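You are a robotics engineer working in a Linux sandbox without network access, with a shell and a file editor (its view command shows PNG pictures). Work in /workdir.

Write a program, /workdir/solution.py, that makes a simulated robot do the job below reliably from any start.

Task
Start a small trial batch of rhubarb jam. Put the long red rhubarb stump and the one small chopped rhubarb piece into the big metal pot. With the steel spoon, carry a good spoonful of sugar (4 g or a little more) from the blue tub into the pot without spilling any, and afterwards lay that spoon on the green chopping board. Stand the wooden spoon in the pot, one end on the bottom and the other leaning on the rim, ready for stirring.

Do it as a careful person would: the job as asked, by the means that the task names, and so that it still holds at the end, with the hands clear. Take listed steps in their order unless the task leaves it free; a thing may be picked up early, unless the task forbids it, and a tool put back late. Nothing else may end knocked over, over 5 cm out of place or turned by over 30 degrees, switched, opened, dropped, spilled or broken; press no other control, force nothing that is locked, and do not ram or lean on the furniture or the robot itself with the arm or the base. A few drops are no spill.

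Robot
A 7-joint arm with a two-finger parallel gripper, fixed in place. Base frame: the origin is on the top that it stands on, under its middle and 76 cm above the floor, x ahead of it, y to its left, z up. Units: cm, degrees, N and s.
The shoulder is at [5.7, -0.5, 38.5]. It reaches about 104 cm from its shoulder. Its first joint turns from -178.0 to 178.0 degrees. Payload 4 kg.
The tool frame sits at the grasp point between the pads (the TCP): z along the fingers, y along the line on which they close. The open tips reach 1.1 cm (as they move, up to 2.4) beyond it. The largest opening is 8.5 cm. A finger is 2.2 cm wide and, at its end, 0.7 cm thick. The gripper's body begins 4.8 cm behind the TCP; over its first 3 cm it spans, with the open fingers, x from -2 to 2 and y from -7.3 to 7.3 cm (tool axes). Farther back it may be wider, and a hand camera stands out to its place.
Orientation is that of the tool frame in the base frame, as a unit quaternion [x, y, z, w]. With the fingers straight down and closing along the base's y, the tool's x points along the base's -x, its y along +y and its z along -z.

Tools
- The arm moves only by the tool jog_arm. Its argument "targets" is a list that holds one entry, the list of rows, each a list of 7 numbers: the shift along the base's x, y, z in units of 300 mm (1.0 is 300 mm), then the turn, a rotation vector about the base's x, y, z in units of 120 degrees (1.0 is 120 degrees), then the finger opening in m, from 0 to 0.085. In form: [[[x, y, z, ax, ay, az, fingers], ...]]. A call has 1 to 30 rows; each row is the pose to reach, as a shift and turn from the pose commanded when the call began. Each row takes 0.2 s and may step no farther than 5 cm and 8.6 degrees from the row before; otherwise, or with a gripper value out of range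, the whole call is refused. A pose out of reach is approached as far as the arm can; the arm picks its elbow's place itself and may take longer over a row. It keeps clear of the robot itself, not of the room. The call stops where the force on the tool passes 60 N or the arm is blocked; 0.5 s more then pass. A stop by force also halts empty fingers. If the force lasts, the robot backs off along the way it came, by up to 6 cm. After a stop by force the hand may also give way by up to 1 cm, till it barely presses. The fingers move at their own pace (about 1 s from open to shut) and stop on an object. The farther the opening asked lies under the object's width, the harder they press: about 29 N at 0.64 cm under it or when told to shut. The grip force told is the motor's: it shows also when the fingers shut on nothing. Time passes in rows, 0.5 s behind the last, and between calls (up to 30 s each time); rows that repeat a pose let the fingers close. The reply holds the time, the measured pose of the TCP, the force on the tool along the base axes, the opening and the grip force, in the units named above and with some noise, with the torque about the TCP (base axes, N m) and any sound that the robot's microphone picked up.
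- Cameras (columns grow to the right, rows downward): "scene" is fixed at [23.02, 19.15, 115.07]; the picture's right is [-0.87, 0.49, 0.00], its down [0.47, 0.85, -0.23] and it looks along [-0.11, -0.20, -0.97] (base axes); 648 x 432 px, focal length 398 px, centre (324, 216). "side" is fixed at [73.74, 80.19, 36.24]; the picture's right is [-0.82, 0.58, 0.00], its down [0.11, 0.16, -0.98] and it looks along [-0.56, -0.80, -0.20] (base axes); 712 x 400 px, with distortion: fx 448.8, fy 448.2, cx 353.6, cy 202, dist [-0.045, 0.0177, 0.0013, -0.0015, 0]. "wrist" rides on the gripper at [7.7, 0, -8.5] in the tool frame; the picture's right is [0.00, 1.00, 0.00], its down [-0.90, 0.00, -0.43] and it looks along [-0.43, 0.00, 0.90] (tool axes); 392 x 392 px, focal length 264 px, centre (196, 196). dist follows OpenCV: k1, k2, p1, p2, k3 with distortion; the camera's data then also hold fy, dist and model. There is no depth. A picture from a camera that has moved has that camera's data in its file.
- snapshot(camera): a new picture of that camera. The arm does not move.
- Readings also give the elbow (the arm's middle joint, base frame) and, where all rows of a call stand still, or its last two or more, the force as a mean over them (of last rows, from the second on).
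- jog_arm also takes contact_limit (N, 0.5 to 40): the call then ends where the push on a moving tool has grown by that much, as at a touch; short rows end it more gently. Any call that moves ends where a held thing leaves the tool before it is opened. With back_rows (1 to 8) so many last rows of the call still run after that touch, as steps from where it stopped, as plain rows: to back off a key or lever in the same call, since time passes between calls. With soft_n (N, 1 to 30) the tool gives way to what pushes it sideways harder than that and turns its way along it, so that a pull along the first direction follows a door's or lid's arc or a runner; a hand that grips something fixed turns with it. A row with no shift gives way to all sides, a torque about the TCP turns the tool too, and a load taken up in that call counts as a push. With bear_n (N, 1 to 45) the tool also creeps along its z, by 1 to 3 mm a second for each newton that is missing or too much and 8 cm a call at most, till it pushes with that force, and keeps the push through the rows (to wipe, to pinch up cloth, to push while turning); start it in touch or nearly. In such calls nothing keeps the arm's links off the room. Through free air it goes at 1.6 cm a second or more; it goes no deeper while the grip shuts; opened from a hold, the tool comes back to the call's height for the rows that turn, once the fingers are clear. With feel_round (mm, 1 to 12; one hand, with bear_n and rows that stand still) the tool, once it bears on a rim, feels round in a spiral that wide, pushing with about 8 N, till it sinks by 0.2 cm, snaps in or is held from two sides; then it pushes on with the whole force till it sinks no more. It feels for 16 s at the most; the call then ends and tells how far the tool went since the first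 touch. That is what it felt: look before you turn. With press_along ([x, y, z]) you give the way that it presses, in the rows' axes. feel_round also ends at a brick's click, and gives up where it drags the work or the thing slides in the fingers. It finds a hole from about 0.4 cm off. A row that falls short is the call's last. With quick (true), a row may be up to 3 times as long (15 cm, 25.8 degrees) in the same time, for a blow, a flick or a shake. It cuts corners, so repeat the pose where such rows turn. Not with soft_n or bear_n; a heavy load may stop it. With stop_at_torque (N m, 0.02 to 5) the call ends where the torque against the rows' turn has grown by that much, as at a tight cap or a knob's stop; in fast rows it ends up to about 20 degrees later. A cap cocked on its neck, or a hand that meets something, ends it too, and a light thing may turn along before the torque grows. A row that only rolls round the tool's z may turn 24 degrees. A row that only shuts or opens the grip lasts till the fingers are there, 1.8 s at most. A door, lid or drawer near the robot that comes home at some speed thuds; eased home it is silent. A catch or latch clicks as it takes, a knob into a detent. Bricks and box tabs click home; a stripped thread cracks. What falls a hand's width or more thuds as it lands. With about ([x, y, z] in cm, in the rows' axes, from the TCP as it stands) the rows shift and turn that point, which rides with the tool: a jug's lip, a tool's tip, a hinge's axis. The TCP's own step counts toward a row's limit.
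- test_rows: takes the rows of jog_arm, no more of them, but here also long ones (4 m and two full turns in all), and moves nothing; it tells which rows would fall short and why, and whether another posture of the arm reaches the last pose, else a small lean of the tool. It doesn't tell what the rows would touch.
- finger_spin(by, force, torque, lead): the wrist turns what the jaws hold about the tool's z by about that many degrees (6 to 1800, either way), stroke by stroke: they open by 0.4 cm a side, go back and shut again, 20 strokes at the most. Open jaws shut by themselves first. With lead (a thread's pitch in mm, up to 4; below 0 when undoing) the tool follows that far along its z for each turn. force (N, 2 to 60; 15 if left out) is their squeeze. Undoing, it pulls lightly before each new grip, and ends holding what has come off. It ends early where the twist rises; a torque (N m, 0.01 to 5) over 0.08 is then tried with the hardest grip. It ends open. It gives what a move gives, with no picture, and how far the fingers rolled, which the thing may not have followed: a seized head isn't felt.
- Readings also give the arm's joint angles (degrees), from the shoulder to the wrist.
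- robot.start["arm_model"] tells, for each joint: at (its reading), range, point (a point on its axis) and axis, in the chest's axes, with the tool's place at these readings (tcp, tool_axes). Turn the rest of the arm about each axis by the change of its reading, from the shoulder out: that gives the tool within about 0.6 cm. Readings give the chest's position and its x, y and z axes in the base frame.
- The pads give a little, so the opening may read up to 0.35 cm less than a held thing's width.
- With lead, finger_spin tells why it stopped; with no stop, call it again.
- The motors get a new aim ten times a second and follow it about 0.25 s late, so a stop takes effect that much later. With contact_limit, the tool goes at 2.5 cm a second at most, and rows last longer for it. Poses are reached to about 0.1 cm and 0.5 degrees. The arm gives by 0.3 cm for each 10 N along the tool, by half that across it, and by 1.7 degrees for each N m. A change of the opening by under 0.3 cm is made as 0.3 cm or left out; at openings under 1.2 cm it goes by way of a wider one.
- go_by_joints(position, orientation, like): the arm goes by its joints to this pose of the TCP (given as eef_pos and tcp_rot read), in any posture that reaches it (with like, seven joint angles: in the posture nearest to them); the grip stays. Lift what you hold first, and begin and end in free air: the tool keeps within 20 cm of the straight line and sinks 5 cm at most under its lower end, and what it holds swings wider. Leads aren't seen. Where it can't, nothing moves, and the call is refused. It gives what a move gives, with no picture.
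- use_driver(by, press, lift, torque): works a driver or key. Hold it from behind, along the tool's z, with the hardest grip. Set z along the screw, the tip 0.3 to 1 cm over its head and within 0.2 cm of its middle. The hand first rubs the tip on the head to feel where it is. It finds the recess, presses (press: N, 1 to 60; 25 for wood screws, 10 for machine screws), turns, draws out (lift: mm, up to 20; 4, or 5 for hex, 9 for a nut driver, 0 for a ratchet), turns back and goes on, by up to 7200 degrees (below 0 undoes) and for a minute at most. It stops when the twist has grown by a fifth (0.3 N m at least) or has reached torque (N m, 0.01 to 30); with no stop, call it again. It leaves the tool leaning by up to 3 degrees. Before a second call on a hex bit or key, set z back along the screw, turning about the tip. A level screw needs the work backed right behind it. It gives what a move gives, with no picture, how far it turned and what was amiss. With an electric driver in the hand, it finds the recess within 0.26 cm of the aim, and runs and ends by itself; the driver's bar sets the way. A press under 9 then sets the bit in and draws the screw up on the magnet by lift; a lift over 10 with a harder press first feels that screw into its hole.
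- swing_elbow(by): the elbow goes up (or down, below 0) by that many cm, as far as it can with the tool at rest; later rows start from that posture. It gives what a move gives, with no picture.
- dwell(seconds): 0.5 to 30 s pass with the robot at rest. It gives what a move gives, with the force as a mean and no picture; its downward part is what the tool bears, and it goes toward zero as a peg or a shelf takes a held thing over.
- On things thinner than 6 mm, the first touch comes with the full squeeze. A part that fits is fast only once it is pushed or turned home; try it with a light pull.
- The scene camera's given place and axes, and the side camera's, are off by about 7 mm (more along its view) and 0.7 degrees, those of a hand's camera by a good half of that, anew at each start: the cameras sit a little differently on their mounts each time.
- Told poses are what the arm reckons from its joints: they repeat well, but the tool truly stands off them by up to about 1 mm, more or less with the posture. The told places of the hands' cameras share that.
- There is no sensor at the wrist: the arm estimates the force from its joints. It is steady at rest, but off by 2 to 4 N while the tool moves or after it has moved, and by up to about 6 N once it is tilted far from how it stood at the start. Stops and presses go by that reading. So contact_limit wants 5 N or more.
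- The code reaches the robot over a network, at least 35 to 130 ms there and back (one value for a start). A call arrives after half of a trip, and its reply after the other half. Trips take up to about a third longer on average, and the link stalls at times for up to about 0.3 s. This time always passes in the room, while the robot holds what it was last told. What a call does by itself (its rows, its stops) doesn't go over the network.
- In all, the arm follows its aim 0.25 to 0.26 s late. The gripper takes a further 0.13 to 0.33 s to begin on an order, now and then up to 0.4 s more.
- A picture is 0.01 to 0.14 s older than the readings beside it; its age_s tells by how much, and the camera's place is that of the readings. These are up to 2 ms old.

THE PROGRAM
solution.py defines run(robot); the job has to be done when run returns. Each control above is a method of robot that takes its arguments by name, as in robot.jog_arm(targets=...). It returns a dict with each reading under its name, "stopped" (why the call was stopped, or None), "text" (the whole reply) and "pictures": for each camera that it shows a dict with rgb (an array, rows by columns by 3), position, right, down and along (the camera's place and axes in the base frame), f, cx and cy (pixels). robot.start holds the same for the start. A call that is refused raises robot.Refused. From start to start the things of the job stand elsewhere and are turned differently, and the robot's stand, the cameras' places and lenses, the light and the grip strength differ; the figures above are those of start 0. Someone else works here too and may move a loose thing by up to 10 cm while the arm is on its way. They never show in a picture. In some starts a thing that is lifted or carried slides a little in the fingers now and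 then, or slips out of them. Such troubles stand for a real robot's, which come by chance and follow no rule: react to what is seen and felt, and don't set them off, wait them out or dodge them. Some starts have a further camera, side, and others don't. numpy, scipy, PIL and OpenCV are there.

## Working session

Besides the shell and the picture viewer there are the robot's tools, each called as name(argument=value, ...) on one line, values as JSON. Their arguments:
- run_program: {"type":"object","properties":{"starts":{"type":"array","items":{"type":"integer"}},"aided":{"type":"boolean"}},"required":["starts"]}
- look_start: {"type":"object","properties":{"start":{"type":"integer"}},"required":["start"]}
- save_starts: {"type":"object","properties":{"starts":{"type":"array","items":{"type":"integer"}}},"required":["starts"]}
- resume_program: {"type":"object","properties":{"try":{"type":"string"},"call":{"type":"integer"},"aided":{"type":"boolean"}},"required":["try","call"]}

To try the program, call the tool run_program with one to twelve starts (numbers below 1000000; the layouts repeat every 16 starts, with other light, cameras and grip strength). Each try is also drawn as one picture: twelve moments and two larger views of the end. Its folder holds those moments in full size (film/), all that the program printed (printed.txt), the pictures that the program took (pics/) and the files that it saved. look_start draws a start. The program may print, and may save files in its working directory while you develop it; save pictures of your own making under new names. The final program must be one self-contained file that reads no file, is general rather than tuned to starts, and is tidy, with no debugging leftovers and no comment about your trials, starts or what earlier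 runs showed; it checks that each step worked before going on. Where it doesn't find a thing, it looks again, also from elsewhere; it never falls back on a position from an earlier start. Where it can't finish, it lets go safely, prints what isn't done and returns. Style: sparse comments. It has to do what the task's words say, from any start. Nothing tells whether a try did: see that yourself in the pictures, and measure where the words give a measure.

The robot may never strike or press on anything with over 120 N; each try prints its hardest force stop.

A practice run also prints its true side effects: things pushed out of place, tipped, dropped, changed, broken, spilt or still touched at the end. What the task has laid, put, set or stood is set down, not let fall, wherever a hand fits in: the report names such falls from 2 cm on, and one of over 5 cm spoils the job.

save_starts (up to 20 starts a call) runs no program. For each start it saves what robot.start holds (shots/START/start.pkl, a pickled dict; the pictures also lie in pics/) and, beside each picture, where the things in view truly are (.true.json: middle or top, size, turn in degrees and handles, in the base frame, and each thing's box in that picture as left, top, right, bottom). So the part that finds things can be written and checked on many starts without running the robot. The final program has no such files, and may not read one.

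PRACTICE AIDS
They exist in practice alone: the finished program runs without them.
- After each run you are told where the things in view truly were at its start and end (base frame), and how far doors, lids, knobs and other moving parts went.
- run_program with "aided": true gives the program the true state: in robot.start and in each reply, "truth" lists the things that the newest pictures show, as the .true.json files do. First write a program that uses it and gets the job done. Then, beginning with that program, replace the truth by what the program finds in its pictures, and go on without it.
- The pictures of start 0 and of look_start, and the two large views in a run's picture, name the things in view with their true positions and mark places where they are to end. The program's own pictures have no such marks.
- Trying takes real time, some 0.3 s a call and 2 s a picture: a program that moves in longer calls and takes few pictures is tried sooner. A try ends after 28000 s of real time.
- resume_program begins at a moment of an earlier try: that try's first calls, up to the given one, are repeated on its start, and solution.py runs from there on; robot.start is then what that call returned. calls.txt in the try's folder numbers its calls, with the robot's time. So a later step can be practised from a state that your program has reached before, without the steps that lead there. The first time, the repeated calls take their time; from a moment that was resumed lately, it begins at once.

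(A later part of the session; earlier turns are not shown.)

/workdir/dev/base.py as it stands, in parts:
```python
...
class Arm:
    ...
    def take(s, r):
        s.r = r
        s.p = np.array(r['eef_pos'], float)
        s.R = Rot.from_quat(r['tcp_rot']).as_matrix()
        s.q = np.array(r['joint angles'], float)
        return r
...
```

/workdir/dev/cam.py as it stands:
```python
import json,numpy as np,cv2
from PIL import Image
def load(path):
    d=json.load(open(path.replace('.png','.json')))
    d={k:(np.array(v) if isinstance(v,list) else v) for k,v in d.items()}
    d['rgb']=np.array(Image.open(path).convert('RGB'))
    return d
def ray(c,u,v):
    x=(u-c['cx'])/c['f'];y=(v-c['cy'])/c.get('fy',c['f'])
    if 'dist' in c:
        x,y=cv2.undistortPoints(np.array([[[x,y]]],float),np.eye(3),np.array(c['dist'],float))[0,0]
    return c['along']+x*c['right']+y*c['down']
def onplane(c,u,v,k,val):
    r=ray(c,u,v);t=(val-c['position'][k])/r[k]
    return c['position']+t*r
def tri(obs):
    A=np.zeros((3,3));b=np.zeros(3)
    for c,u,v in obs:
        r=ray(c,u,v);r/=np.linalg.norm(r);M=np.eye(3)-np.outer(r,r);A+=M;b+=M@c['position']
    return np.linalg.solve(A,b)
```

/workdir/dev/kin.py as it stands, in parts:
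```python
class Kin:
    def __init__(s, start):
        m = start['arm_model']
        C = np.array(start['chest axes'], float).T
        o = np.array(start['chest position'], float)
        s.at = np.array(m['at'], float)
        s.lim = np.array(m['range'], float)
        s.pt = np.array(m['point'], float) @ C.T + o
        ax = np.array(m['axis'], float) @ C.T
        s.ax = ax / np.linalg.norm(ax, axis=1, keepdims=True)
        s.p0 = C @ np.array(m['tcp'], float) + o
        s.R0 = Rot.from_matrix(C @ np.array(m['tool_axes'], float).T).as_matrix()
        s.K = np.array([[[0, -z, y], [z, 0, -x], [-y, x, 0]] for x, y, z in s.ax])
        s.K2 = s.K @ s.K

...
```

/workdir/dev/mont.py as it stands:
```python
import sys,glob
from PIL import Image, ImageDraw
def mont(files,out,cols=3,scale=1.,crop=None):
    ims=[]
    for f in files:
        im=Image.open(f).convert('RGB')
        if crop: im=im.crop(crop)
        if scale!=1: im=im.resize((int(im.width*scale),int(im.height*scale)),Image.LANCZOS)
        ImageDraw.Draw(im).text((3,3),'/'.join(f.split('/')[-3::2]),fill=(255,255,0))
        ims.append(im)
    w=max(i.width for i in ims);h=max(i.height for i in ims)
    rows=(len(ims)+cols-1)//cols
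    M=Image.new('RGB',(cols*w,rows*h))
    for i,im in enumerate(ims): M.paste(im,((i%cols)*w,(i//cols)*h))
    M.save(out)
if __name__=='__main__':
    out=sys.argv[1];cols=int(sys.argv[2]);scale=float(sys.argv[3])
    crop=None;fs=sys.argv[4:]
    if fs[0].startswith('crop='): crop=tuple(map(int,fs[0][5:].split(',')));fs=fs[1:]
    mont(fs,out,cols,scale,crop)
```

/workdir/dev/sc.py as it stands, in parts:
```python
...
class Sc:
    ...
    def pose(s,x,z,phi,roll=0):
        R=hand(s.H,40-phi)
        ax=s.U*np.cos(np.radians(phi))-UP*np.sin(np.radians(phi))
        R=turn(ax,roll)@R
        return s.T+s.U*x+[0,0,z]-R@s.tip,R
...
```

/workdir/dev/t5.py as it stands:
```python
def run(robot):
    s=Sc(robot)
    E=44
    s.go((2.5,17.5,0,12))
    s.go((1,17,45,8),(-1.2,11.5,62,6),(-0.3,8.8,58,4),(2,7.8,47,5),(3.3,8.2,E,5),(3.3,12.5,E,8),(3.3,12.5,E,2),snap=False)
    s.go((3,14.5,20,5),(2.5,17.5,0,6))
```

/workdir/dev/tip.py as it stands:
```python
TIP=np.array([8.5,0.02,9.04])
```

resume_program(try="007_start12", call=17, aided=true)

```text
start 12: the program ran to its end; ended at 49 s after 6 calls; force stops 0; side effects: spilled 7 ml or g; spilled 7 ml, and the words allow no drop; dessert spoon is still touched; something was spilt; picture: runs/011_start12/film.png
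truly, at the start (base frame, cm): rhubarb stump middle [40.0, 28.3, 1.7], turned -76.0 degrees; stock pot middle [33.0, -4.0, 8.0], turned -45.0 degrees; rhubarb piece middle [32.2, 34.3, 1.6], turned -55.0 degrees; spoon middle [9.1, 33.7, 0.9], turned 163.0 degrees; sugar tub middle [18.0, -20.0, 7.3], turned -90.0 degrees; chopping board middle [32.6, 37.9, 0.4], turned -89.0 degrees; wooden spoon middle [32.0, 18.0, 0.8], turned 0.0 degrees; pot top [33.0, -4.0, 0.5], turned -45.0 degrees
truly, at the end (base frame, cm): rhubarb stump middle [40.0, 28.3, 1.7], turned -76.0 degrees; stock pot middle [33.0, -4.0, 8.0], turned -45.0 degrees; rhubarb piece middle [32.2, 34.3, 1.6], turned -55.0 degrees; spoon middle [13.4, -25.3, 17.1], turned 50.0 degrees; sugar tub middle [18.0, -20.0, 7.3], turned -90.0 degrees; chopping board middle [32.6, 37.9, 0.4], turned -89.0 degrees; wooden spoon middle [32.0, 18.0, 0.8], turned 0.0 degrees; pot top [33.0, -4.0, 0.5], turned -45.0 degrees
truly, parts that move: shutter button slides from 0 (shut) to 2 (open) mm: -0 at the start, -0 to -0 on the way, -0 at the end
now [-0.05 20.05 60.19  0.  ]
[ 2.5 17.5  0.   0. ] [ 0.03  0.05 -0.03] [-129.6   52.9  -47.4  108.    10.4   63.4  128.4] None 0.92 6
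[ 3.3 12.5 38.   0. ] [0.05 0.03 0.  ] [-119.2   26.4  -60.5  133.9   35.2   38.9   82.2] None 0.92 96
[ 2.5 17.5  0.   0. ] [-0.04  0.   -0.05] [-136.2   61.6  -61.9  107.6   22.7   67.1  114.2] None 0.92 8
```

```bash
cd /workdir; sed -i 's/E=38/E=44/' dev/t5.py; cat dev/base.py dev/tip.py dev/sc.py dev/t5.py > solution.py
```

```text
(no output)
```

resume_program(try="007_start12", call=17, aided=true)

```text
start 12: the program ran to its end; ended at 49 s after 6 calls; force stops 0; side effects: spilled 7 ml or g; spilled 7 ml, and the words allow no drop; dessert spoon is still touched; something was spilt; picture: runs/012_start12/film.png
truly, at the start (base frame, cm): rhubarb stump middle [40.0, 28.3, 1.7], turned -76.0 degrees; stock pot middle [33.0, -4.0, 8.0], turned -45.0 degrees; rhubarb piece middle [32.2, 34.3, 1.6], turned -55.0 degrees; spoon middle [9.1, 33.7, 0.9], turned 163.0 degrees; sugar tub middle [18.0, -20.0, 7.3], turned -90.0 degrees; chopping board middle [32.6, 37.9, 0.4], turned -89.0 degrees; wooden spoon middle [32.0, 18.0, 0.8], turned 0.0 degrees; pot top [33.0, -4.0, 0.5], turned -45.0 degrees
truly, at the end (base frame, cm): rhubarb stump middle [40.0, 28.3, 1.7], turned -76.0 degrees; stock pot middle [33.0, -4.0, 8.0], turned -45.0 degrees; rhubarb piece middle [32.2, 34.3, 1.6], turned -55.0 degrees; spoon middle [13.5, -25.3, 17.3], turned 49.0 degrees; sugar tub middle [18.0, -20.0, 7.3], turned -90.0 degrees; chopping board middle [32.6, 37.9, 0.4], turned -89.0 degrees; wooden spoon middle [32.0, 18.0, 0.8], turned 0.0 degrees; pot top [33.0, -4.0, 0.5], turned -45.0 degrees
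now [-0.05 20.05 60.19  0.  ]
[ 2.5 17.5  0.   0. ] [ 0.03  0.05 -0.03] [-129.6   52.9  -47.4  108.    10.4   63.4  128.4] None 0.92 6
[ 3.3 12.5 44.   0. ] [ 0.05  0.04 -0.  ] [-111.3   20.3  -57.9  136.3   36.3   37.5   75.4] None 0.92 111
[ 2.5 17.5  0.   0. ] [-0.05  0.02 -0.01] [-135.8   60.7  -60.6  107.6   21.4   66.8  115.4] None 0.92 17
```

```bash
cd /workdir; python3 dev/mont.py pics/a.png 4 2.6 crop=120,20,256,170 $(for D in $(ls -d runs/* | tail -2); do ls $D/pics/*wrist.png | tail -n 2; done)
```

```text
(no output)
```

View /workdir/pics/a.png

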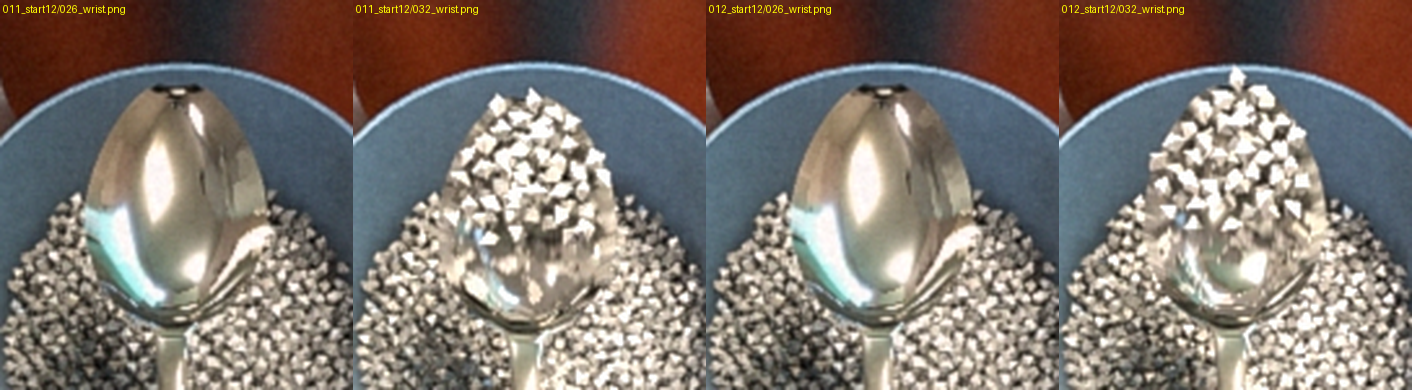

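```bash
cd /workdir; python3 -c "
import pickle,numpy as np
from scipy.spatial.transform import Rotation as Rot
np.set_printoptions(precision=3,suppress=True)
for s in range(8):
    d=pickle.load(open(f'shots/{s}/start.pkl','rb'))
    R=Rot.from_quat(d['tcp_rot']).as_matrix();c=d['pictures']['wrist']
    print(s,R.T@(c['position']-d['eef_pos']),R.T@c['along'],R.T@c['right'],d['finger_gap'])
"; python3 dev/mont.py pics/a.png 3 1.25 crop=0,200,392,392 shots/{0,1,2,3,4,5,6,7,8,9,10,11}/pics/000_wrist.png;  python3 dev/mont.py pics/b.png 2 4.5 crop=0,220,150,392 runs/002_start3/pics/026_wrist.png runs/006_start12/pics/007_wrist.png
```

```text
0 [ 7.647 -0.027 -8.445] [-0.43   0.     0.903] [-0.     1.    -0.001] 8.53
1 [ 7.63  0.04 -8.45] [-0.43  -0.     0.903] [-0.001  1.    -0.   ] 8.51
2 [ 7.63  0.02 -8.45] [-0.431  0.001  0.902] [ 0.002  1.    -0.   ] 8.51
3 [ 7.733  0.02  -8.455] [-0.43  -0.001  0.903] [0.001 1.    0.001] 8.53
4 [ 7.68  0.05 -8.45] [-0.431  0.     0.903] [-0.001  1.    -0.   ] 8.52
5 [ 7.62   0.002 -8.46 ] [-0.431  0.     0.903] [0.002 1.    0.   ] 8.53
6 [ 7.66 -0.01 -8.5 ] [-0.431  0.     0.902] [-0.001  1.    -0.001] 8.52
7 [ 7.72   0.057 -8.47 ] [-0.43  -0.001  0.903] [-0.     1.     0.001] 8.51
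```

View /workdir/pics/a.png

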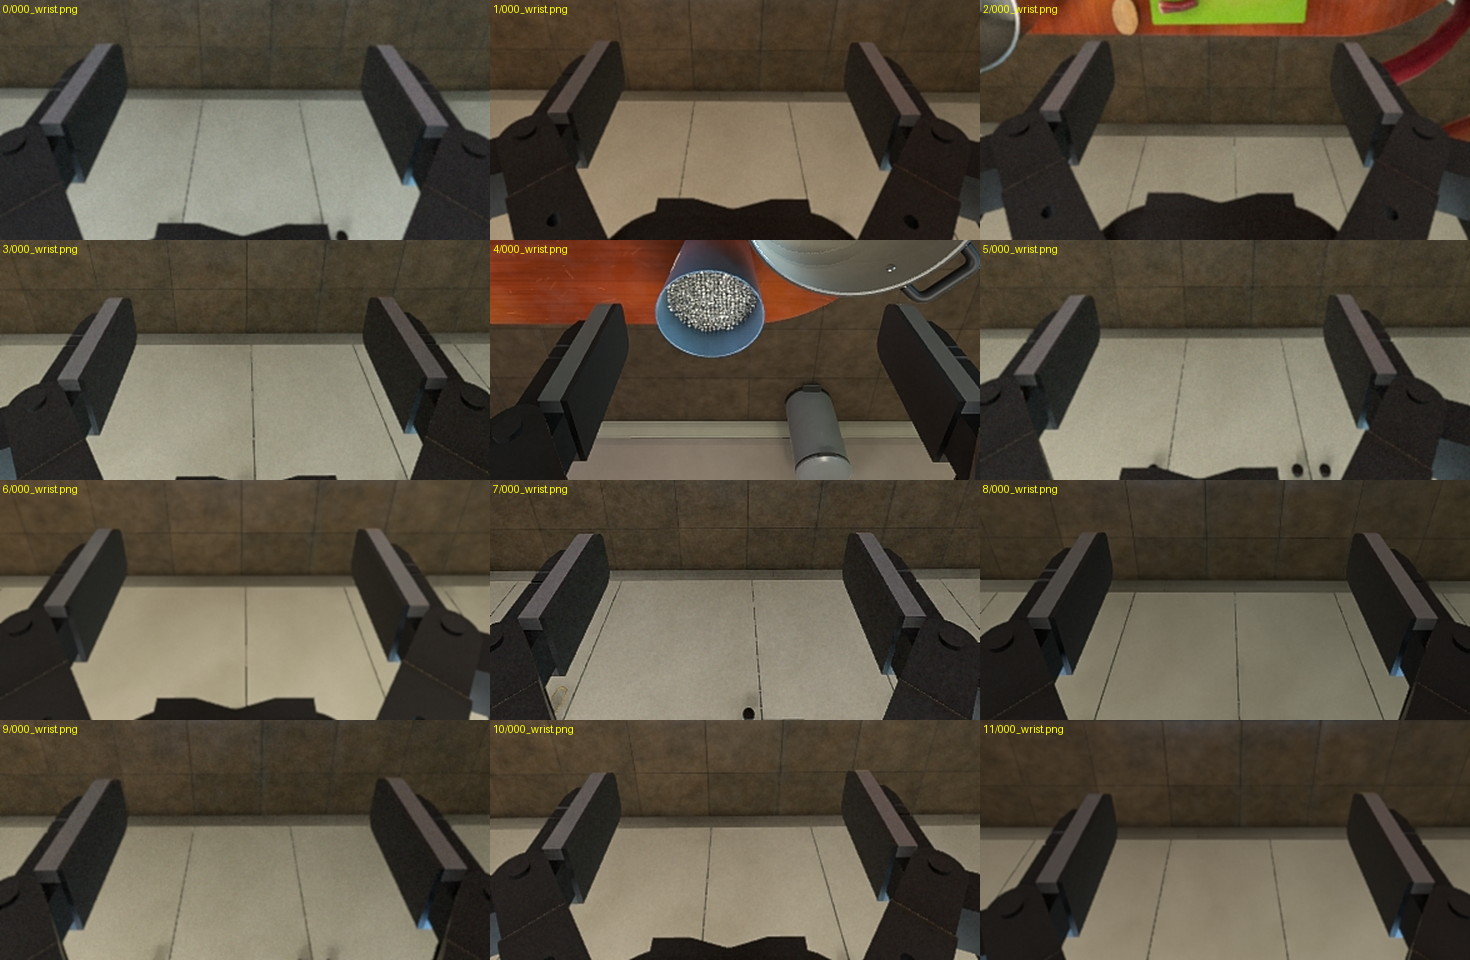

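View /workdir/pics/b.png

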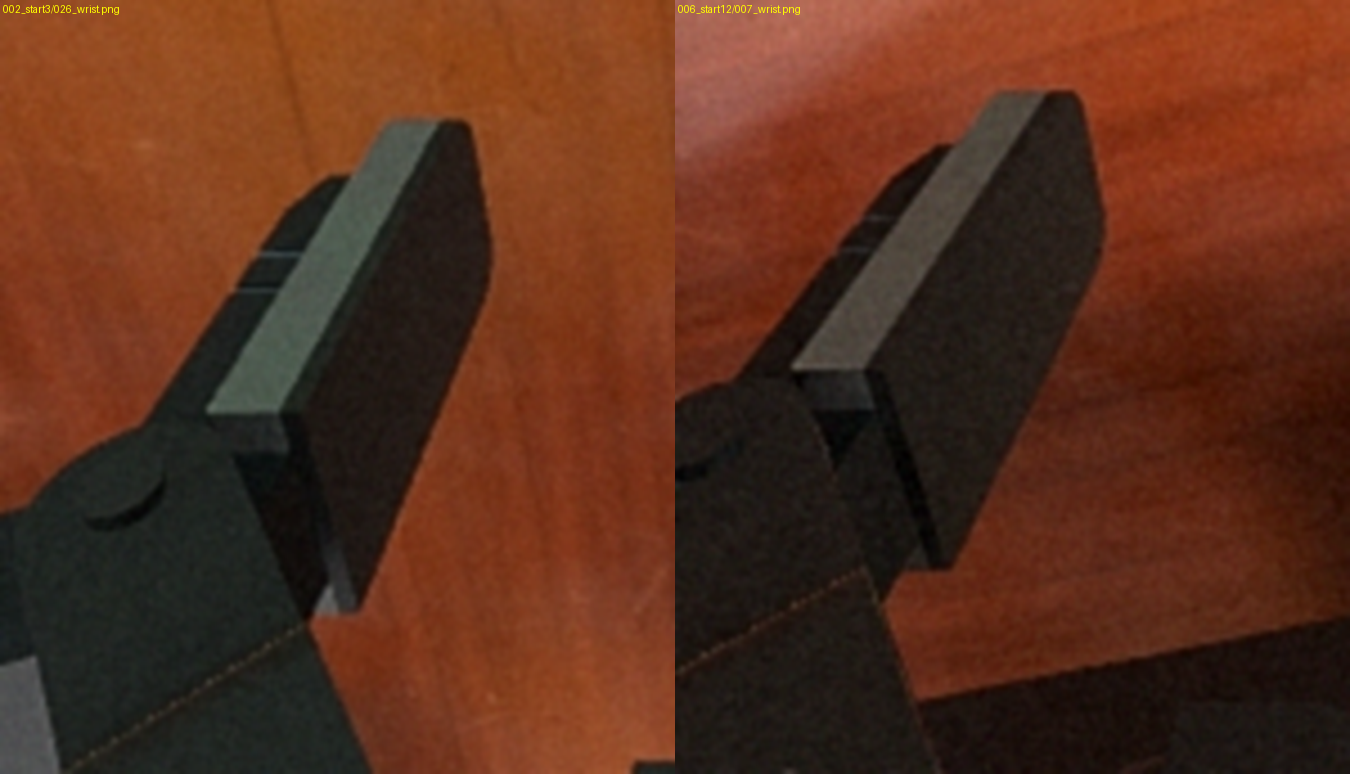

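```bash
cd /workdir/dev; python3 -c "
from cam import *
np.set_printoptions(precision=1,suppress=True)
C={s:load(f'../shots/{s}/pics/000_scene.png') for s in (0,3,5,9,10,11,13,4)}
led=tri([(C[0],523,119),(C[3],478,32),(C[5],553,28),(C[9],470,85),(C[11],537,77)]);print('led',led)
for s,pts in {0:[(501,108),(565,63),(592,68),(645,165),(560,203)],9:[(458,70),(520,38),(555,150),(462,178),(605,110)],3:[(470,30),(510,3),(541,45),(500,85)]}.items():
    print(s,[onplane(C[s],u,v,2,led[2]-2)[:2] for u,v in pts])
print('collar',tri([(C[3],506,88),(C[5],553,152),(C[9],492,185),(C[11],548,168),(C[10],460,122)]))
print('foot',[onplane(C[s],u,v,2,11)[:2] for s,u,v in [(0,415,248),(3,434,242),(5,431,265),(9,396,267),(4,508,110)]])
c=load('../runs/005_start12/pics/010_wrist.png');
print([ray(c,(u-470)/1.2,v/1.2)/np.linalg.norm(ray(c,(u-470)/1.2,v/1.2)[:2]) for u,v in [(638,325),(777,325)]],c['position'])
for u,v in [(638,325),(777,325)]:
    r=ray(c,(u-470)/1.2,v/1.2)[:2];r/=np.linalg.norm(r);p=c['position'][:2];print(p[0]*r[1]-p[1]*r[0])
print(onplane(c,(700-470)/1.2,357/1.2,1,21.9),onplane(c,(700-470)/1.2,397/1.2,1,21.9))
"; cd ..; cat shots/2/pics/000_s*.true.json shots/2/pics/000_wrist.true.json | python3 -c "
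import sys,re,json
t=sys.stdin.read().replace('}{','}\n{')
seen=set()
for l in t.split('\n'):
    for th in json.loads(l)['things']:
        k=(th['name'],tuple(th.get('centre',[0])))
        if k in seen: continue
        seen.add(k); print(th['name'],th.get('centre'),th.get('size'),th.get('foot_top_z'))
" | tail -30
```

```text
led [ 1.3 14.3 84.6]
0 [array([ 0.5, 11.4]), array([-7.3, 10.5]), array([-9.2, 12.1]), array([-7.2, 21.9]), array([ 1.3, 21.1])]
9 [array([ 2.4, 12. ]), array([-2.9,  7.6]), array([-6.1, 18.4]), array([ 1.3, 22.2]), array([-10.3,  13.9])]
3 [array([ 0.6, 12.4]), array([-7.7, 10. ]), array([-7.5, 18.9]), array([ 1.8, 23. ])]
collar [-4.6 18.6 73.3]
foot [array([-5.9, 16.6]), array([-5.3, 19.1]), array([-6.3, 17.6]), array([-5.2, 16.8]), array([-5.3, 16.5])]
[array([-0.5, -0.9, -0.1]), array([-0.1, -1. , -0.1])] [14.2 50.2  8.5]
11.568151342825178
-10.204396329045128
[ 5.1 21.9  6.8] [ 5.  21.9 10. ]
rhubarb stump [40.0, 23.3, 1.7] [7.8, 3.2, 1.7] [0.8, 2.5]
stock pot [33.0, -9.0, 8.0] [33.9, 23.3, 16.0] [0.0, 16.0]
rhubarb piece [32.2, 29.3, 1.6] [2.1, 2.0, 1.6] [0.8, 2.4]
spoon [5.0, 32.2, 0.9] [18.9, 3.9, 1.8] [0.0, 1.8]
sugar tub [18.0, -25.0, 7.3] [12.6, 12.3, 14.5] [0.0, 14.5]
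chopping board [32.6, 32.9, 0.4] [29.8, 23.8, 0.8] [0.0, 0.8]
wooden spoon [32.0, 13.0, 0.8] [29.9, 4.8, 1.6] [0.0, 1.6]
pot None [16.8, 16.8] None
rhubarb stalk [22.1, 62.8, 26.8] [59.3, 2.7, 12.5] [-0.6, 54.1]
rhubarb stalk [29.8, 58.7, 20.2] [47.2, 4.1, 8.7] [-1.1, 41.5]
rhubarb stalk [20.4, 60.2, 19.9] [39.5, 3.3, 3.4] [0.1, 39.8]
rhubarb stalk [17.3, 64.8, 19.9] [44.9, 3.5, 5.6] [-0.6, 40.5]
rhubarb stalk [16.0, 67.0, 22.8] [48.9, 3.6, 7.3] [-0.6, 46.2]
rhubarb stalk [26.2, 67.6, 23.6] [48.7, 3.1, 4.3] [-0.4, 47.6]
rhubarb stalk [23.9, 58.9, 14.2] [41.9, 3.0, 23.6] [-0.4, 28.9]
rhubarb stalk [31.3, 67.0, 24.1] [50.7, 2.9, 3.6] [-0.5, 48.6]
```

```bash
mkdir -p /workdir/src; cd /workdir; cat > src/a_geom.py <<'EOF'
"""Start a trial batch of rhubarb jam. Lengths are in cm, angles in degrees, poses are 4 x 4 matrices."""
import itertools

import cv2
import numpy as np
from scipy import ndimage
from scipy.spatial import cKDTree
from scipy.spatial.transform import Rotation as Rot

STUMP, PIECE, STEEL, WOOD = "rhubarb stump", "rhubarb piece", "steel spoon", "wooden spoon"
POT, TUB, BOARD = "pot", "sugar tub", "chopping board"

POT_R, POT_H, POT_FLOOR = 11.5, 16.0, 0.5
TUB_R, TUB_H = 6.1, 14.5
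BOARD_H = 0.8

# Outlines of the things as they lie: place along the length, half width, height of that edge.
SHAPES = {
    STUMP: np.array([[-3.7, 1.1, 1.0], [0, 1.1, 1.0], [3.7, 1.1, 1.0]]),
    PIECE: np.array([[-1.0, 1.0, 1.0], [1.0, 1.0, 1.0]]),
    STEEL: np.array([[-9.45, .35, .3], [-8.6, .66, .2], [-7, .68, .2], [-4.7, .6, .45], [-2, .48, .95],
                     [.5, .36, 1.45], [2.2, .3, 1.7], [3.3, .33, 1.5], [3.7, .95, 1.45], [4.5, 1.6, 1.4],
                     [6, 1.95, 1.3], [7.5, 1.7, 1.25], [8.7, 1.1, 1.2], [9.45, .35, 1.15]]),
    WOOD: np.array([[-14.95, .55, .6], [5.8, .55, .7], [7, 1.1, .9], [8.5, 2.05, 1.1], [10.8, 2.4, 1.2],
                    [13, 1.95, 1.3], [14.4, 1.1, 1.3], [14.95, .4, 1.3]]),
}
STEEL_TIP = np.array([9.45, 0, 1.15])
WOOD_TIP = np.array([14.8, 0, 0.8])

BASE_AXIS = np.array([6.0, 0.0])
FINGER_REACH = 2.35
OPEN = 8.5
TRAVEL_Z = 18.0


class Setback(Exception):
    """A step went wrong and may be tried again."""


def shift(x, y=None, z=None):
    T = np.eye(4)
    T[:3, 3] = x if y is None else (x, y, z)
    return T


def spin(axis, deg):
    T = np.eye(4)
    i, j = (axis + 1) % 3, (axis + 2) % 3
    T[i, i] = T[j, j] = np.cos(np.radians(deg))
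    T[j, i] = np.sin(np.radians(deg))
    T[i, j] = -T[j, i]
    return T


def placed(x, y, z, yaw=0.0, pitch=0.0):
    return shift(x, y, z) @ spin(2, yaw) @ spin(1, pitch)


def hand_at(x, y, z, yaw, lean=0.0):
    """Fingers down with the camera on the side of yaw; lean swings the fingertips to that side."""
    return placed(x, y, z, yaw, -lean) @ spin(0, 180)


def raised(T, dz):
    return shift(0, 0, dz) @ T


def apply(T, pts):
    return pts @ np.swapaxes(T[..., :3, :3], -1, -2) + T[..., None, :3, 3]


def yaw_of(T):
    return np.degrees(np.arctan2(T[1, 0], T[0, 0]))


def heading(deg):
    return np.stack([np.cos(np.radians(deg)), np.sin(np.radians(deg))], -1)


def wrap(deg):
    return (deg + 180) % 360 - 180


def norm(v):
    return np.linalg.norm(v, axis=-1)


def between(A, B, step, turn):
    """Poses after A up to B, for one pair or a batch, in steps no longer than given."""
    A, B = A.reshape(-1, 4, 4), B.reshape(-1, 4, 4)
    move = B[:, :3, 3] - A[:, :3, 3]
    swing = Rot.from_matrix(B[:, :3, :3] @ A[:, :3, :3].transpose(0, 2, 1)).as_rotvec()
    n = int(np.ceil(max(norm(move).max() / step, np.degrees(norm(swing).max()) / turn, 1e-6)))
    out = np.repeat(A[:, None], n, 1)
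    for k in range(n):
        out[:, k, :3, 3] += move * (k + 1) / n
        out[:, k, :3, :3] = Rot.from_rotvec(swing * (k + 1) / n).as_matrix() @ A[:, :3, :3]
    return out


def section(name, s):
    shape = SHAPES[name]
    return np.interp(s, shape[:, 0], shape[:, 1]), np.interp(s, shape[:, 0], shape[:, 2])


def balls_of(name, T):
    """A thing at pose T as balls: x, y, z, radius."""
    half = SHAPES[name][-1, 0]
    s = np.linspace(0.7 - half, half - 0.7, int(half) + 2)
    width, height = section(name, s)
    return np.column_stack([apply(T, np.column_stack([s, 0 * s, height])), width])
EOF
cat > src/b_plan.py <<'EOF'


class Kinematics:
    def __init__(self, start):
        model = start["arm_model"]
        chest = np.array(start["chest axes"], float).T
        origin = np.array(start["chest position"], float)
        self.zero = np.array(model["at"], float)
        self.limits = np.array(model["range"], float)
        self.points = np.array(model["point"], float) @ chest.T + origin
        axes = np.array(model["axis"], float) @ chest.T
        self.axes = axes / norm(axes)[:, None]
        self.tcp = chest @ np.array(model["tcp"], float) + origin
        self.tool = Rot.from_matrix(chest @ np.array(model["tool_axes"], float).T).as_matrix()
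        self.cross = np.array([[[0, -z, y], [z, 0, -x], [-y, x, 0]] for x, y, z in self.axes])

    def forward(self, q):
        """Joint points, joint axes and tool pose for each posture."""
        a = np.radians(np.reshape(q, (-1, 7)) - self.zero)[..., None, None]
        turns = np.eye(3) + np.sin(a) * self.cross + (1 - np.cos(a)) * (self.cross @ self.cross)
        T = np.tile(np.eye(4), (len(a), 1, 1))
        R, t = T[:, :3, :3], T[:, :3, 3]
        points, axes = np.empty((2, len(a), 7, 3))
        for j in range(7):
            points[:, j], axes[:, j] = R @ self.points[j] + t, R @ self.axes[j]
            R = R @ turns[:, j]
            t = points[:, j] - R @ self.points[j]
        T[:, :3, :3], T[:, :3, 3] = R @ self.tool, R @ self.tcp + t
        return points, axes, T

    def solve(self, q, goal, rounds):
        """Least joint motion toward the goals; also tells which were reached."""
        for _ in range(rounds):
            points, axes, T = self.forward(q)
            swing = Rot.from_matrix(goal[:, :3, :3] @ T[:, :3, :3].transpose(0, 2, 1)).as_rotvec()
            error = np.hstack([(goal[:, :3, 3] - T[:, :3, 3]) / 30, swing])
            J = np.concatenate([np.cross(axes, T[:, None, :3, 3] - points) / 30, axes], 2)
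            step = J @ np.linalg.solve(J.transpose(0, 2, 1) @ J + 1e-4 * np.eye(6), error[..., None])
            q = q + np.degrees(step[..., 0]).clip(-25, 25)
        return q, norm(error) < 0.03

    def postures(self, goals):
        """Postures for each goal over a fan of elbow places, with the index of their goal."""
        shoulder, elbow, wrist = self.points[[1, 3, 5]]
        upper, fore = norm(elbow - shoulder), norm(wrist - elbow)
        swings = np.radians([-60, -40, -20, 0, 20, 40, 60])
        index = np.repeat(np.arange(len(goals)), len(swings))
        swing = np.tile(swings, len(goals))[:, None]
        G = goals[index]
        reach = G[:, :3, 3] - G[:, :3, 2] * norm(self.tcp - wrist) - (*BASE_AXIS, shoulder[2])
        span = norm(reach).clip(upper - fore + 1, upper + fore - 0.1)[:, None]
        along = reach / norm(reach)[:, None]
        side = np.cross(along, [1e-6, 0, 1])
        side /= norm(side)[:, None]
        near = (upper ** 2 - fore ** 2 + span ** 2) / (2 * span)
        out = np.cos(swing) * np.cross(side, along) + np.sin(swing) * side
        arm = near * along + np.sqrt(upper ** 2 - near ** 2) * out
        q1, q2 = np.arctan2(arm[:, 1], arm[:, 0]), np.arccos(arm[:, 2] / upper)
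        lower = Rot.from_euler("ZY", np.column_stack([q1, q2])).inv().apply(span * along - arm)
        q3, q4 = np.arctan2(lower[:, 1], lower[:, 0]), np.arccos((lower[:, 2] / fore).clip(-1, 1))
        R = (Rot.from_euler("ZY", np.column_stack([q1, q2])) * Rot.from_euler("ZY", np.column_stack([q3, q4])))
        W = R.inv().as_matrix() @ G[:, :3, :3] @ spin(2, 180)[:3, :3]
        q5, q6 = np.arctan2(W[:, 1, 2], W[:, 0, 2]), np.arccos(W[:, 2, 2].clip(-1, 1))
        q7 = np.arctan2(W[:, 2, 1], -W[:, 2, 0])
        q = np.degrees(np.column_stack([q1, q2, -q3, q4, -q5, q6, -q7]))
        q = np.vstack([q, q * [1, -1, 1, 1, 1, 1, 1] + [180, 0, 180, 0, 0, 0, 0]])
        q = wrap(np.vstack([q, q * [1, 1, 1, 1, 1, -1, 1] + [0, 0, 0, 0, 180, 0, 180]]))
        index = np.tile(index, 4)
        keep = (abs(q[:, 2]) < 110) & (abs(q[:, 4]) < 110) & (self.slack(q) > 0)
        if not keep.any():
            return q[keep], index[keep]
        q, reached = self.solve(q[keep], goals[index[keep]], 5)
        return q[reached], index[keep][reached]

    def slack(self, q):
        room = np.minimum(q - self.limits[:, 0], self.limits[:, 1] - q)
        return (room * [1, 1, 1, 2.5, 1, 1, 1]).min(-1)


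def hand_balls(gap):
    """The hand's body and its fingertips as balls in the tool frame."""
    body = [(0, 0, -31, 6.3), (0, 0, -26, 5), (0, 0, -21, 4.4), (0, 0, -16.5, 4.4), (0, 0, -12, 4.2),
            (0, 0, -7.8, 3.2), (8.1, 0, -9.7, 2), (5, 0, -11.2, 1.3), (5.6, 0, -15.5, 2.3), (-4.1, 0, -10.2, 2.4)]
    tips = []
    for s in (-1, 1):
        body += [(5.6, 3 * s, -15.5, 2.3), (0, 3.5 * s, -9, 2.2), (0, s * (4.1 + 0.15 * gap), -6.7, 2.2),
                 (0, s * (gap / 2 + 1.7), -3.4, 2)]
        tips += [(x, s * (gap / 2 + 0.5), z, 0.8) for x in (-0.5, 0.5) for z in (-0.5, 1.6)]
    return np.array(body, float), np.array(tips, float)


class Room:
    """Distances to the robot's own stand and to what has been seen on the table."""

    def __init__(self):
        self.things = {}
        self.clutter = None

    @staticmethod
    def post(p, xy, radius, low, high):
        out = np.stack([norm(p[..., :2] - xy) - radius, np.maximum(low - p[..., 2], p[..., 2] - high)])
        return np.hypot(*out.clip(0)) + out.max(0).clip(None, 0)

    def to_stand(self, p):
        plate = abs(p - [0.95, 4.3, 8.4]) - [10.7, 17.6, 1.7]
        return np.min([norm(plate.clip(0)) + plate.max(-1).clip(None, 0), self.post(p, (0, 0), 11, -5, 7),
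                       self.post(p, (-6, 16.5), 3, 7, 80), self.post(p, (-4, 16.5), 9, 73, 100)], 0)

    def to_column(self, p):
        return np.minimum(self.post(p, BASE_AXIS, 5.5, 7, 30), self.post(p, BASE_AXIS, 7, 27, 44))

    def to_all(self, p, ignore):
        d = [self.to_stand(p)]
        for name, T in self.things.items():
            if name == ignore or name == BOARD:
                continue
            if name in (POT, TUB):
                radius, height, taper = (POT_R, POT_H, 0) if name == POT else (TUB_R, TUB_H, 0.1)
                wall = radius - taper * (height - p[..., 2]).clip(0)
                d.append(np.hypot(norm(p[..., :2] - T[:2, 3]) - wall, (p[..., 2] - height).clip(0)) - 0.15)
            if name == POT:
                local = abs(apply(np.linalg.inv(T), p.reshape(-1, 3)).reshape(p.shape) - [0, 0, 14.6])
                d.append(norm((abs(local - [14.3, 0, 0]) - [2.7, 5, 1]).clip(0)))
            if name in SHAPES:
                balls = balls_of(name, T)
                far, which = cKDTree(balls[:, :3]).query(p)
                d.append(far - balls[which, 3])
        if self.clutter is not None:
            d.append(self.clutter.query(p, distance_upper_bound=14)[0] - 1.0)
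        return np.min(d, 0)


class Planner:
    MARGIN = 1.0

    def __init__(self, kin, room):
        self.kin, self.room = kin, room
        self.rng = np.random.default_rng(0)

    def hand_clearance(self, T, gap, load, ignore):
        body, tips = hand_balls(gap)
        tips = tips if load is None else np.vstack([tips, load])
        balls = np.vstack([body, tips])
        p = apply(T, balls[:, :3])
        d = np.minimum(self.room.to_all(p, ignore), self.room.to_column(p)) - balls[:, 3]
        above = p[..., 2] - balls[:, 3]
        n = len(body)
        return np.minimum(np.minimum(d, above)[..., :n].min(-1), d[..., n:].min(-1) + 0.7), above.min(-1)

    def arm_clearance(self, points):
        shoulder, elbow, wrist = points[:, 1, None], points[:, 3, None], points[:, 5, None]
        upper = shoulder + np.linspace(0.25, 1, 6)[:, None] * (elbow - shoulder)
        fore = elbow + np.linspace(0.2, 0.8, 4)[:, None] * (wrist - elbow)
        p = np.concatenate([upper, fore], 1)
        radius = np.array([5.2, 5, 5, 5, 5.5, 7, 5.5, 5, 4.8, 5])
        return (np.minimum(self.room.to_all(p, None), p[..., 2]) - radius).min(-1)

    def rank(self, options, gap, now, load=None, ignore=None, stay=False, most=250):
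        """Options are (cost, key poses, note). Gives the workable ones, best first, as
        (cost, key poses, note, first posture); with stay they have to start from the posture now."""
        keys = np.array([o[1] for o in options])
        cost = np.array([o[0] for o in options], float)
        live = np.flatnonzero(self.hand_clearance(keys, gap, load, ignore)[0].min(1) > self.MARGIN)
        if not len(live):
            return []
        keys = keys[live]
        poses = np.concatenate([keys[:, :1]] + [between(keys[:, k], keys[:, k + 1], 3, 10)
                                                for k in range(keys.shape[1] - 1)], 1)
        clear = self.hand_clearance(poses, gap, load, ignore)[0]
        cost = cost[live] + 1.5 * (4 - clear).clip(0).mean(1) + 0.5 * (4 - clear.min(1)).clip(0)
        cost[clear.min(1) <= self.MARGIN] = np.inf
        order = np.argsort(cost)[:np.isfinite(cost).sum()]
        for first in range(0, len(order), most):
            batch = order[first:first + most]
            if stay:
                start, which = np.tile(now, (len(batch), 1)), np.arange(len(batch))
            else:
                start, which = self.kin.postures(poses[batch, 0])
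            which = batch[which]
            total = cost[which] + self.follow(start, poses, which)
            total += (abs(start - now) * [1, 1, 0.7, 1, 0.5, 0.7, 0.5]).sum(1) / 200
            ranked = {}
            for i in np.argsort(total)[:np.isfinite(total).sum()]:
                ranked.setdefault(which[i], (total[i], keys[which[i]], options[live[which[i]]][2], start[i]))
            if ranked:
                return list(ranked.values())
        return []

    def follow(self, q, poses, which):
        """What it costs each posture to follow its poses; infinite where it can't."""
        cost = np.full(len(q), np.inf)
        live, worst = np.arange(len(q)), np.zeros(len(q))
        for k in range(poses.shape[1]):
            if not len(live):
                return cost
            new, reached = self.kin.solve(q, poses[which[live], k], 3)
            slack, clear = self.kin.slack(new), self.arm_clearance(self.kin.forward(new)[0])
            strain = (25 - slack).clip(0) / 12 + (5 - clear).clip(0) / 2 + (new[:, [2, 4]] ** 2).sum(1) / 9000
            good = reached & (slack > 5) & (clear > self.MARGIN) & (abs(new - q).max(1) < 24)
            q, live, worst = new[good], live[good], np.maximum(worst, strain)[good]
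        cost[live] = worst
        return cost

    def route(self, start, goal, gap, load, ignore):
        """Postures to pass on straight lines in joint space, or None."""
        def judge(q):
            points, _, T = self.kin.forward(q)
            clear, low = self.hand_clearance(T, gap, load, ignore)
            return np.minimum(clear, self.arm_clearance(points)), low, -T[:, 2, 2], T[:, :3, 3]

        clear, low, upright, ends = judge(np.array([start, goal]))
        floor = min(low.min() - 0.5, self.floor)

        def free(a, b, margin):
            q = np.linspace(a, b, int(abs(b - a).max() / 4) + 2)
            c, z, up, tcp = judge(q)
            need = np.minimum(margin, (clear - 0.3 + 0.2 * norm(tcp[:, None] - ends)).min(1))
            return bool(((c > need) & (z > floor) & (up > upright.min() - 0.25)).all())

        for margin, spread, count in ((3.5, 12, 1), (3.5, 25, 1), (3.5, 25, 2), (1.5, 20, 1), (1.5, 35, 2)):
            if free(start, goal, margin):
                return [goal]
            share = np.sort(self.rng.uniform(0.1, 0.9, (300, count, 1)), 1)
            vias = start + share * (goal - start) + self.rng.normal(0, spread, (300, count, 7))
            c, z, _, _ = judge(vias)
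            good = ((c > margin) & (z > floor)).reshape(300, count) & (self.kin.slack(vias) > 5)
            routes = [np.vstack([start, v, goal]) for v in vias[good.all(1)]]
            routes.sort(key=lambda r: norm(np.diff(judge(r)[3], axis=0)).sum() + norm(np.diff(r, axis=0)).sum() / 4)
            for r in routes[:40]:
                if all(free(a, b, margin) for a, b in zip(r, r[1:])):
                    return list(r[1:])
        return None

    floor = TRAVEL_Z


class Arm:
    def __init__(self, robot, planner):
        self.robot, self.planner = robot, planner
        self.aim = OPEN
        self.held, self.in_hand = None, None
        self.note(robot.start)

    def note(self, reply):
        self.pose = shift(np.array(reply["eef_pos"], float))
        self.pose[:3, :3] = Rot.from_quat(reply["tcp_rot"]).as_matrix()
        self.q = np.array(reply["joint angles"], float)
        self.gap = reply["finger_gap"]
        self.stopped = reply["stopped"]
        if self.held and self.gap < 0.25:
            name, self.held = self.held, None
            raise Setback(f"the {name} slipped out of the fingers")

    @property
    def load(self):
        return balls_of(self.held, self.in_hand) if self.held else None

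    def send(self, poses, **options):
        rows = [[*(T[:3, 3] - self.pose[:3, 3]) / 30,
                 *Rot.from_matrix(T[:3, :3] @ self.pose[:3, :3].T).as_rotvec(degrees=True) / 120,
                 self.aim / 100] for T in poses]
        self.note(self.robot.jog_arm(targets=[np.array(rows).tolist()], **options))

    def jog(self, keys, step=2.5, turn=6.0, touch=None):
        """Follow key poses. With touch (N) a contact ends the move; tells whether one did."""
        keys = [self.pose, *keys]
        poses = np.concatenate([between(a, b, step, turn)[0] for a, b in zip(keys, keys[1:])])
        for part in np.array_split(poses, -(-len(poses) // 30)):
            self.send(part, **({"contact_limit": touch} if touch else {}))
            if self.stopped and touch:
                return True
            if self.stopped:
                raise Setback(f"the arm was stopped: {self.stopped}")
            if norm(self.pose[:3, 3] - part[-1][:3, 3]) > 1.0:
                raise Setback("the arm fell short of its aim")
        return False

    def fingers(self, gap):
        self.aim = gap
        self.send([self.pose] * 3)

    def travel(self, goal):
        route = self.planner.route(self.q, goal, self.gap, self.load, self.held)
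        if route is None:
            raise Setback("no clear way for the arm")
        for a, b in zip([self.q, *route], route):
            legs = int(np.ceil((abs(b - a) / [45, 45, 60, 45, 60, 45, 120]).max()))
            for q in np.linspace(a, b, legs + 1)[1:]:
                T = self.planner.kin.forward(q)[2][0]
                self.note(self.robot.go_by_joints(position=T[:3, 3].tolist(), like=q.tolist(),
                                                  orientation=Rot.from_matrix(T[:3, :3]).as_quat().tolist()))
                if self.stopped:
                    raise Setback(f"the arm was stopped: {self.stopped}")
EOF
cat > dev/tk.py <<'EOF'
import pickle,time
exec(open('src/a_geom.py').read()+open('src/b_plan.py').read())
np.set_printoptions(precision=1,suppress=True,linewidth=200)
st=pickle.load(open('shots/3/start.pkl','rb'))
k=Kinematics(st)
G=np.array([hand_at(40,0,45,0),hand_at(10,30,5,160,40),hand_at(18,-20,20,50,-20)])
q,i=k.postures(G)
for a,b in zip(q,i): print(b,a,norm(k.forward(a)[2][0][:3,3]-G[b][:3,3]))
EOF
python3 dev/tk.py
```

```text
0 [ 64.3  36.7 112.1  95.9 -34.   98.1  47.1] 2.1316282072803006e-14
0 [ 70.6  24.  101.5  96.  -23.5  89.2  32.3] 1.438849039914203e-13
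0 [70.9  9.7 83.8 96.  -9.7 83.1 14.1] 1.1024558664834069e-10
0 [-0.1  3.9  0.1 94.3 -0.  81.7  0.2] 1.1374233532693354e-14
0 [-61.2  16.2 -77.9  92.8  15.9  84.  -17.9] 2.8170762535682332e-12
0 [-62.3  27.2 -93.2  92.8  27.2  89.  -31.8] 7.349911209636134e-14
0 [ -57.9   38.9 -105.1   92.8   37.7   97.2  -45.7] 1.0658141036401503e-14
1 [  86.5   79.5   58.   128.9  -88.    96.2 -160.4] 1.9479273482635503e-14
1 [  76.2   68.7   41.5  128.6  -84.9   76.4 -161.3] 1.7763568394002505e-14
1 [  62.2   61.5   21.9  128.1  -80.9   56.8 -163.8] 2.864289338439558e-14
1 [  45.5   59.4    0.1  127.5  -73.6   37.6 -169.6] 1.6280579355608324e-14
1 [ 29.1  62.8 -21.5 127.  -53.9  19.7 172.4] 1.4238583238573986e-14
1 [ 15.7  71.  -40.4 126.5  19.8  12.4 100.4] 1.8115356374411762e-14
1 [  6.2  82.2 -56.1 126.1  65.9  26.4  56.1] 7.193696920394852e-14
2 [ 25.2  49.6  95.2 146.2 -53.4  40.9 160. ] 4.1016537163814045e-13
2 [ 22.7  35.   79.8 146.1 -35.8  26.  135.7] 5.486843946945322e-13
2 [  8.7  21.9  53.3 145.7   7.5  20.   85.4] 9.277957856000253e-14
2 [-32.5  16.6   0.1 144.4  44.3  29.   41.8] 1.3293037379376718e-14
2 [-71.5  25.1 -49.9 143.2  60.1  45.3  20.5] 2.940179134640258e-13
2 [-83.5  38.9 -73.3 142.9  65.8  62.9   8.6] 1.0545038321407553e-13
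2 [-85.5  53.5 -87.9 142.9  67.1  80.5  -0.5] 6.295424678153463e-14
0 [-121.1  -36.8  -72.1   92.9  -35.2   98.3   47.3] 3.260957681782951e-14
0 [-117.3  -25.2  -84.3   92.8  -25.    89.9   33.7] 4.3366397107056194e-14
0 [-119.9  -14.6 -100.5   92.8  -14.4   84.6   20.5] 9.237055564881302e-14
0 [107.7 -12.1  96.5  96.   12.2  82.8 -12.6] 6.379099974078065e-13
0 [110.5 -26.6  81.1  95.9  26.3  88.7 -31.1] 3.097183980245201e-14
0 [117.1 -39.   70.8  95.8  36.8  97.3 -45.8] 2.0175535360778957e-14
2 [-159.   -50.2  -87.2  142.9  -54.1   41.6  160.7] 5.90221124448794e-14
2 [-162.5  -35.7 -102.8  143.   -36.2   26.7  137.5] 6.112319729142702e-14
2 [ 91.7 -37.8 105.1 146.   67.2  61.5   9.3] 2.1900397950137233e-14
2 [ 90.4 -53.1  90.1 146.1  67.2  80.   -0.3] 2.161031364628563e-14
1 [ 86.5  79.5  58.  128.8  92.  -96.2  19.5] 4.14314051144892e-14
1 [ 76.2  68.7  41.5 128.5  95.1 -76.4  18.5] 7.32410687763558e-15
1 [ 62.2  61.5  21.9 128.   99.2 -56.9  16.1] 2.6001034513542094e-14
1 [ 45.5  59.4   0.1 127.4 106.6 -37.7  10.2] 1.9214237003936263e-14
```

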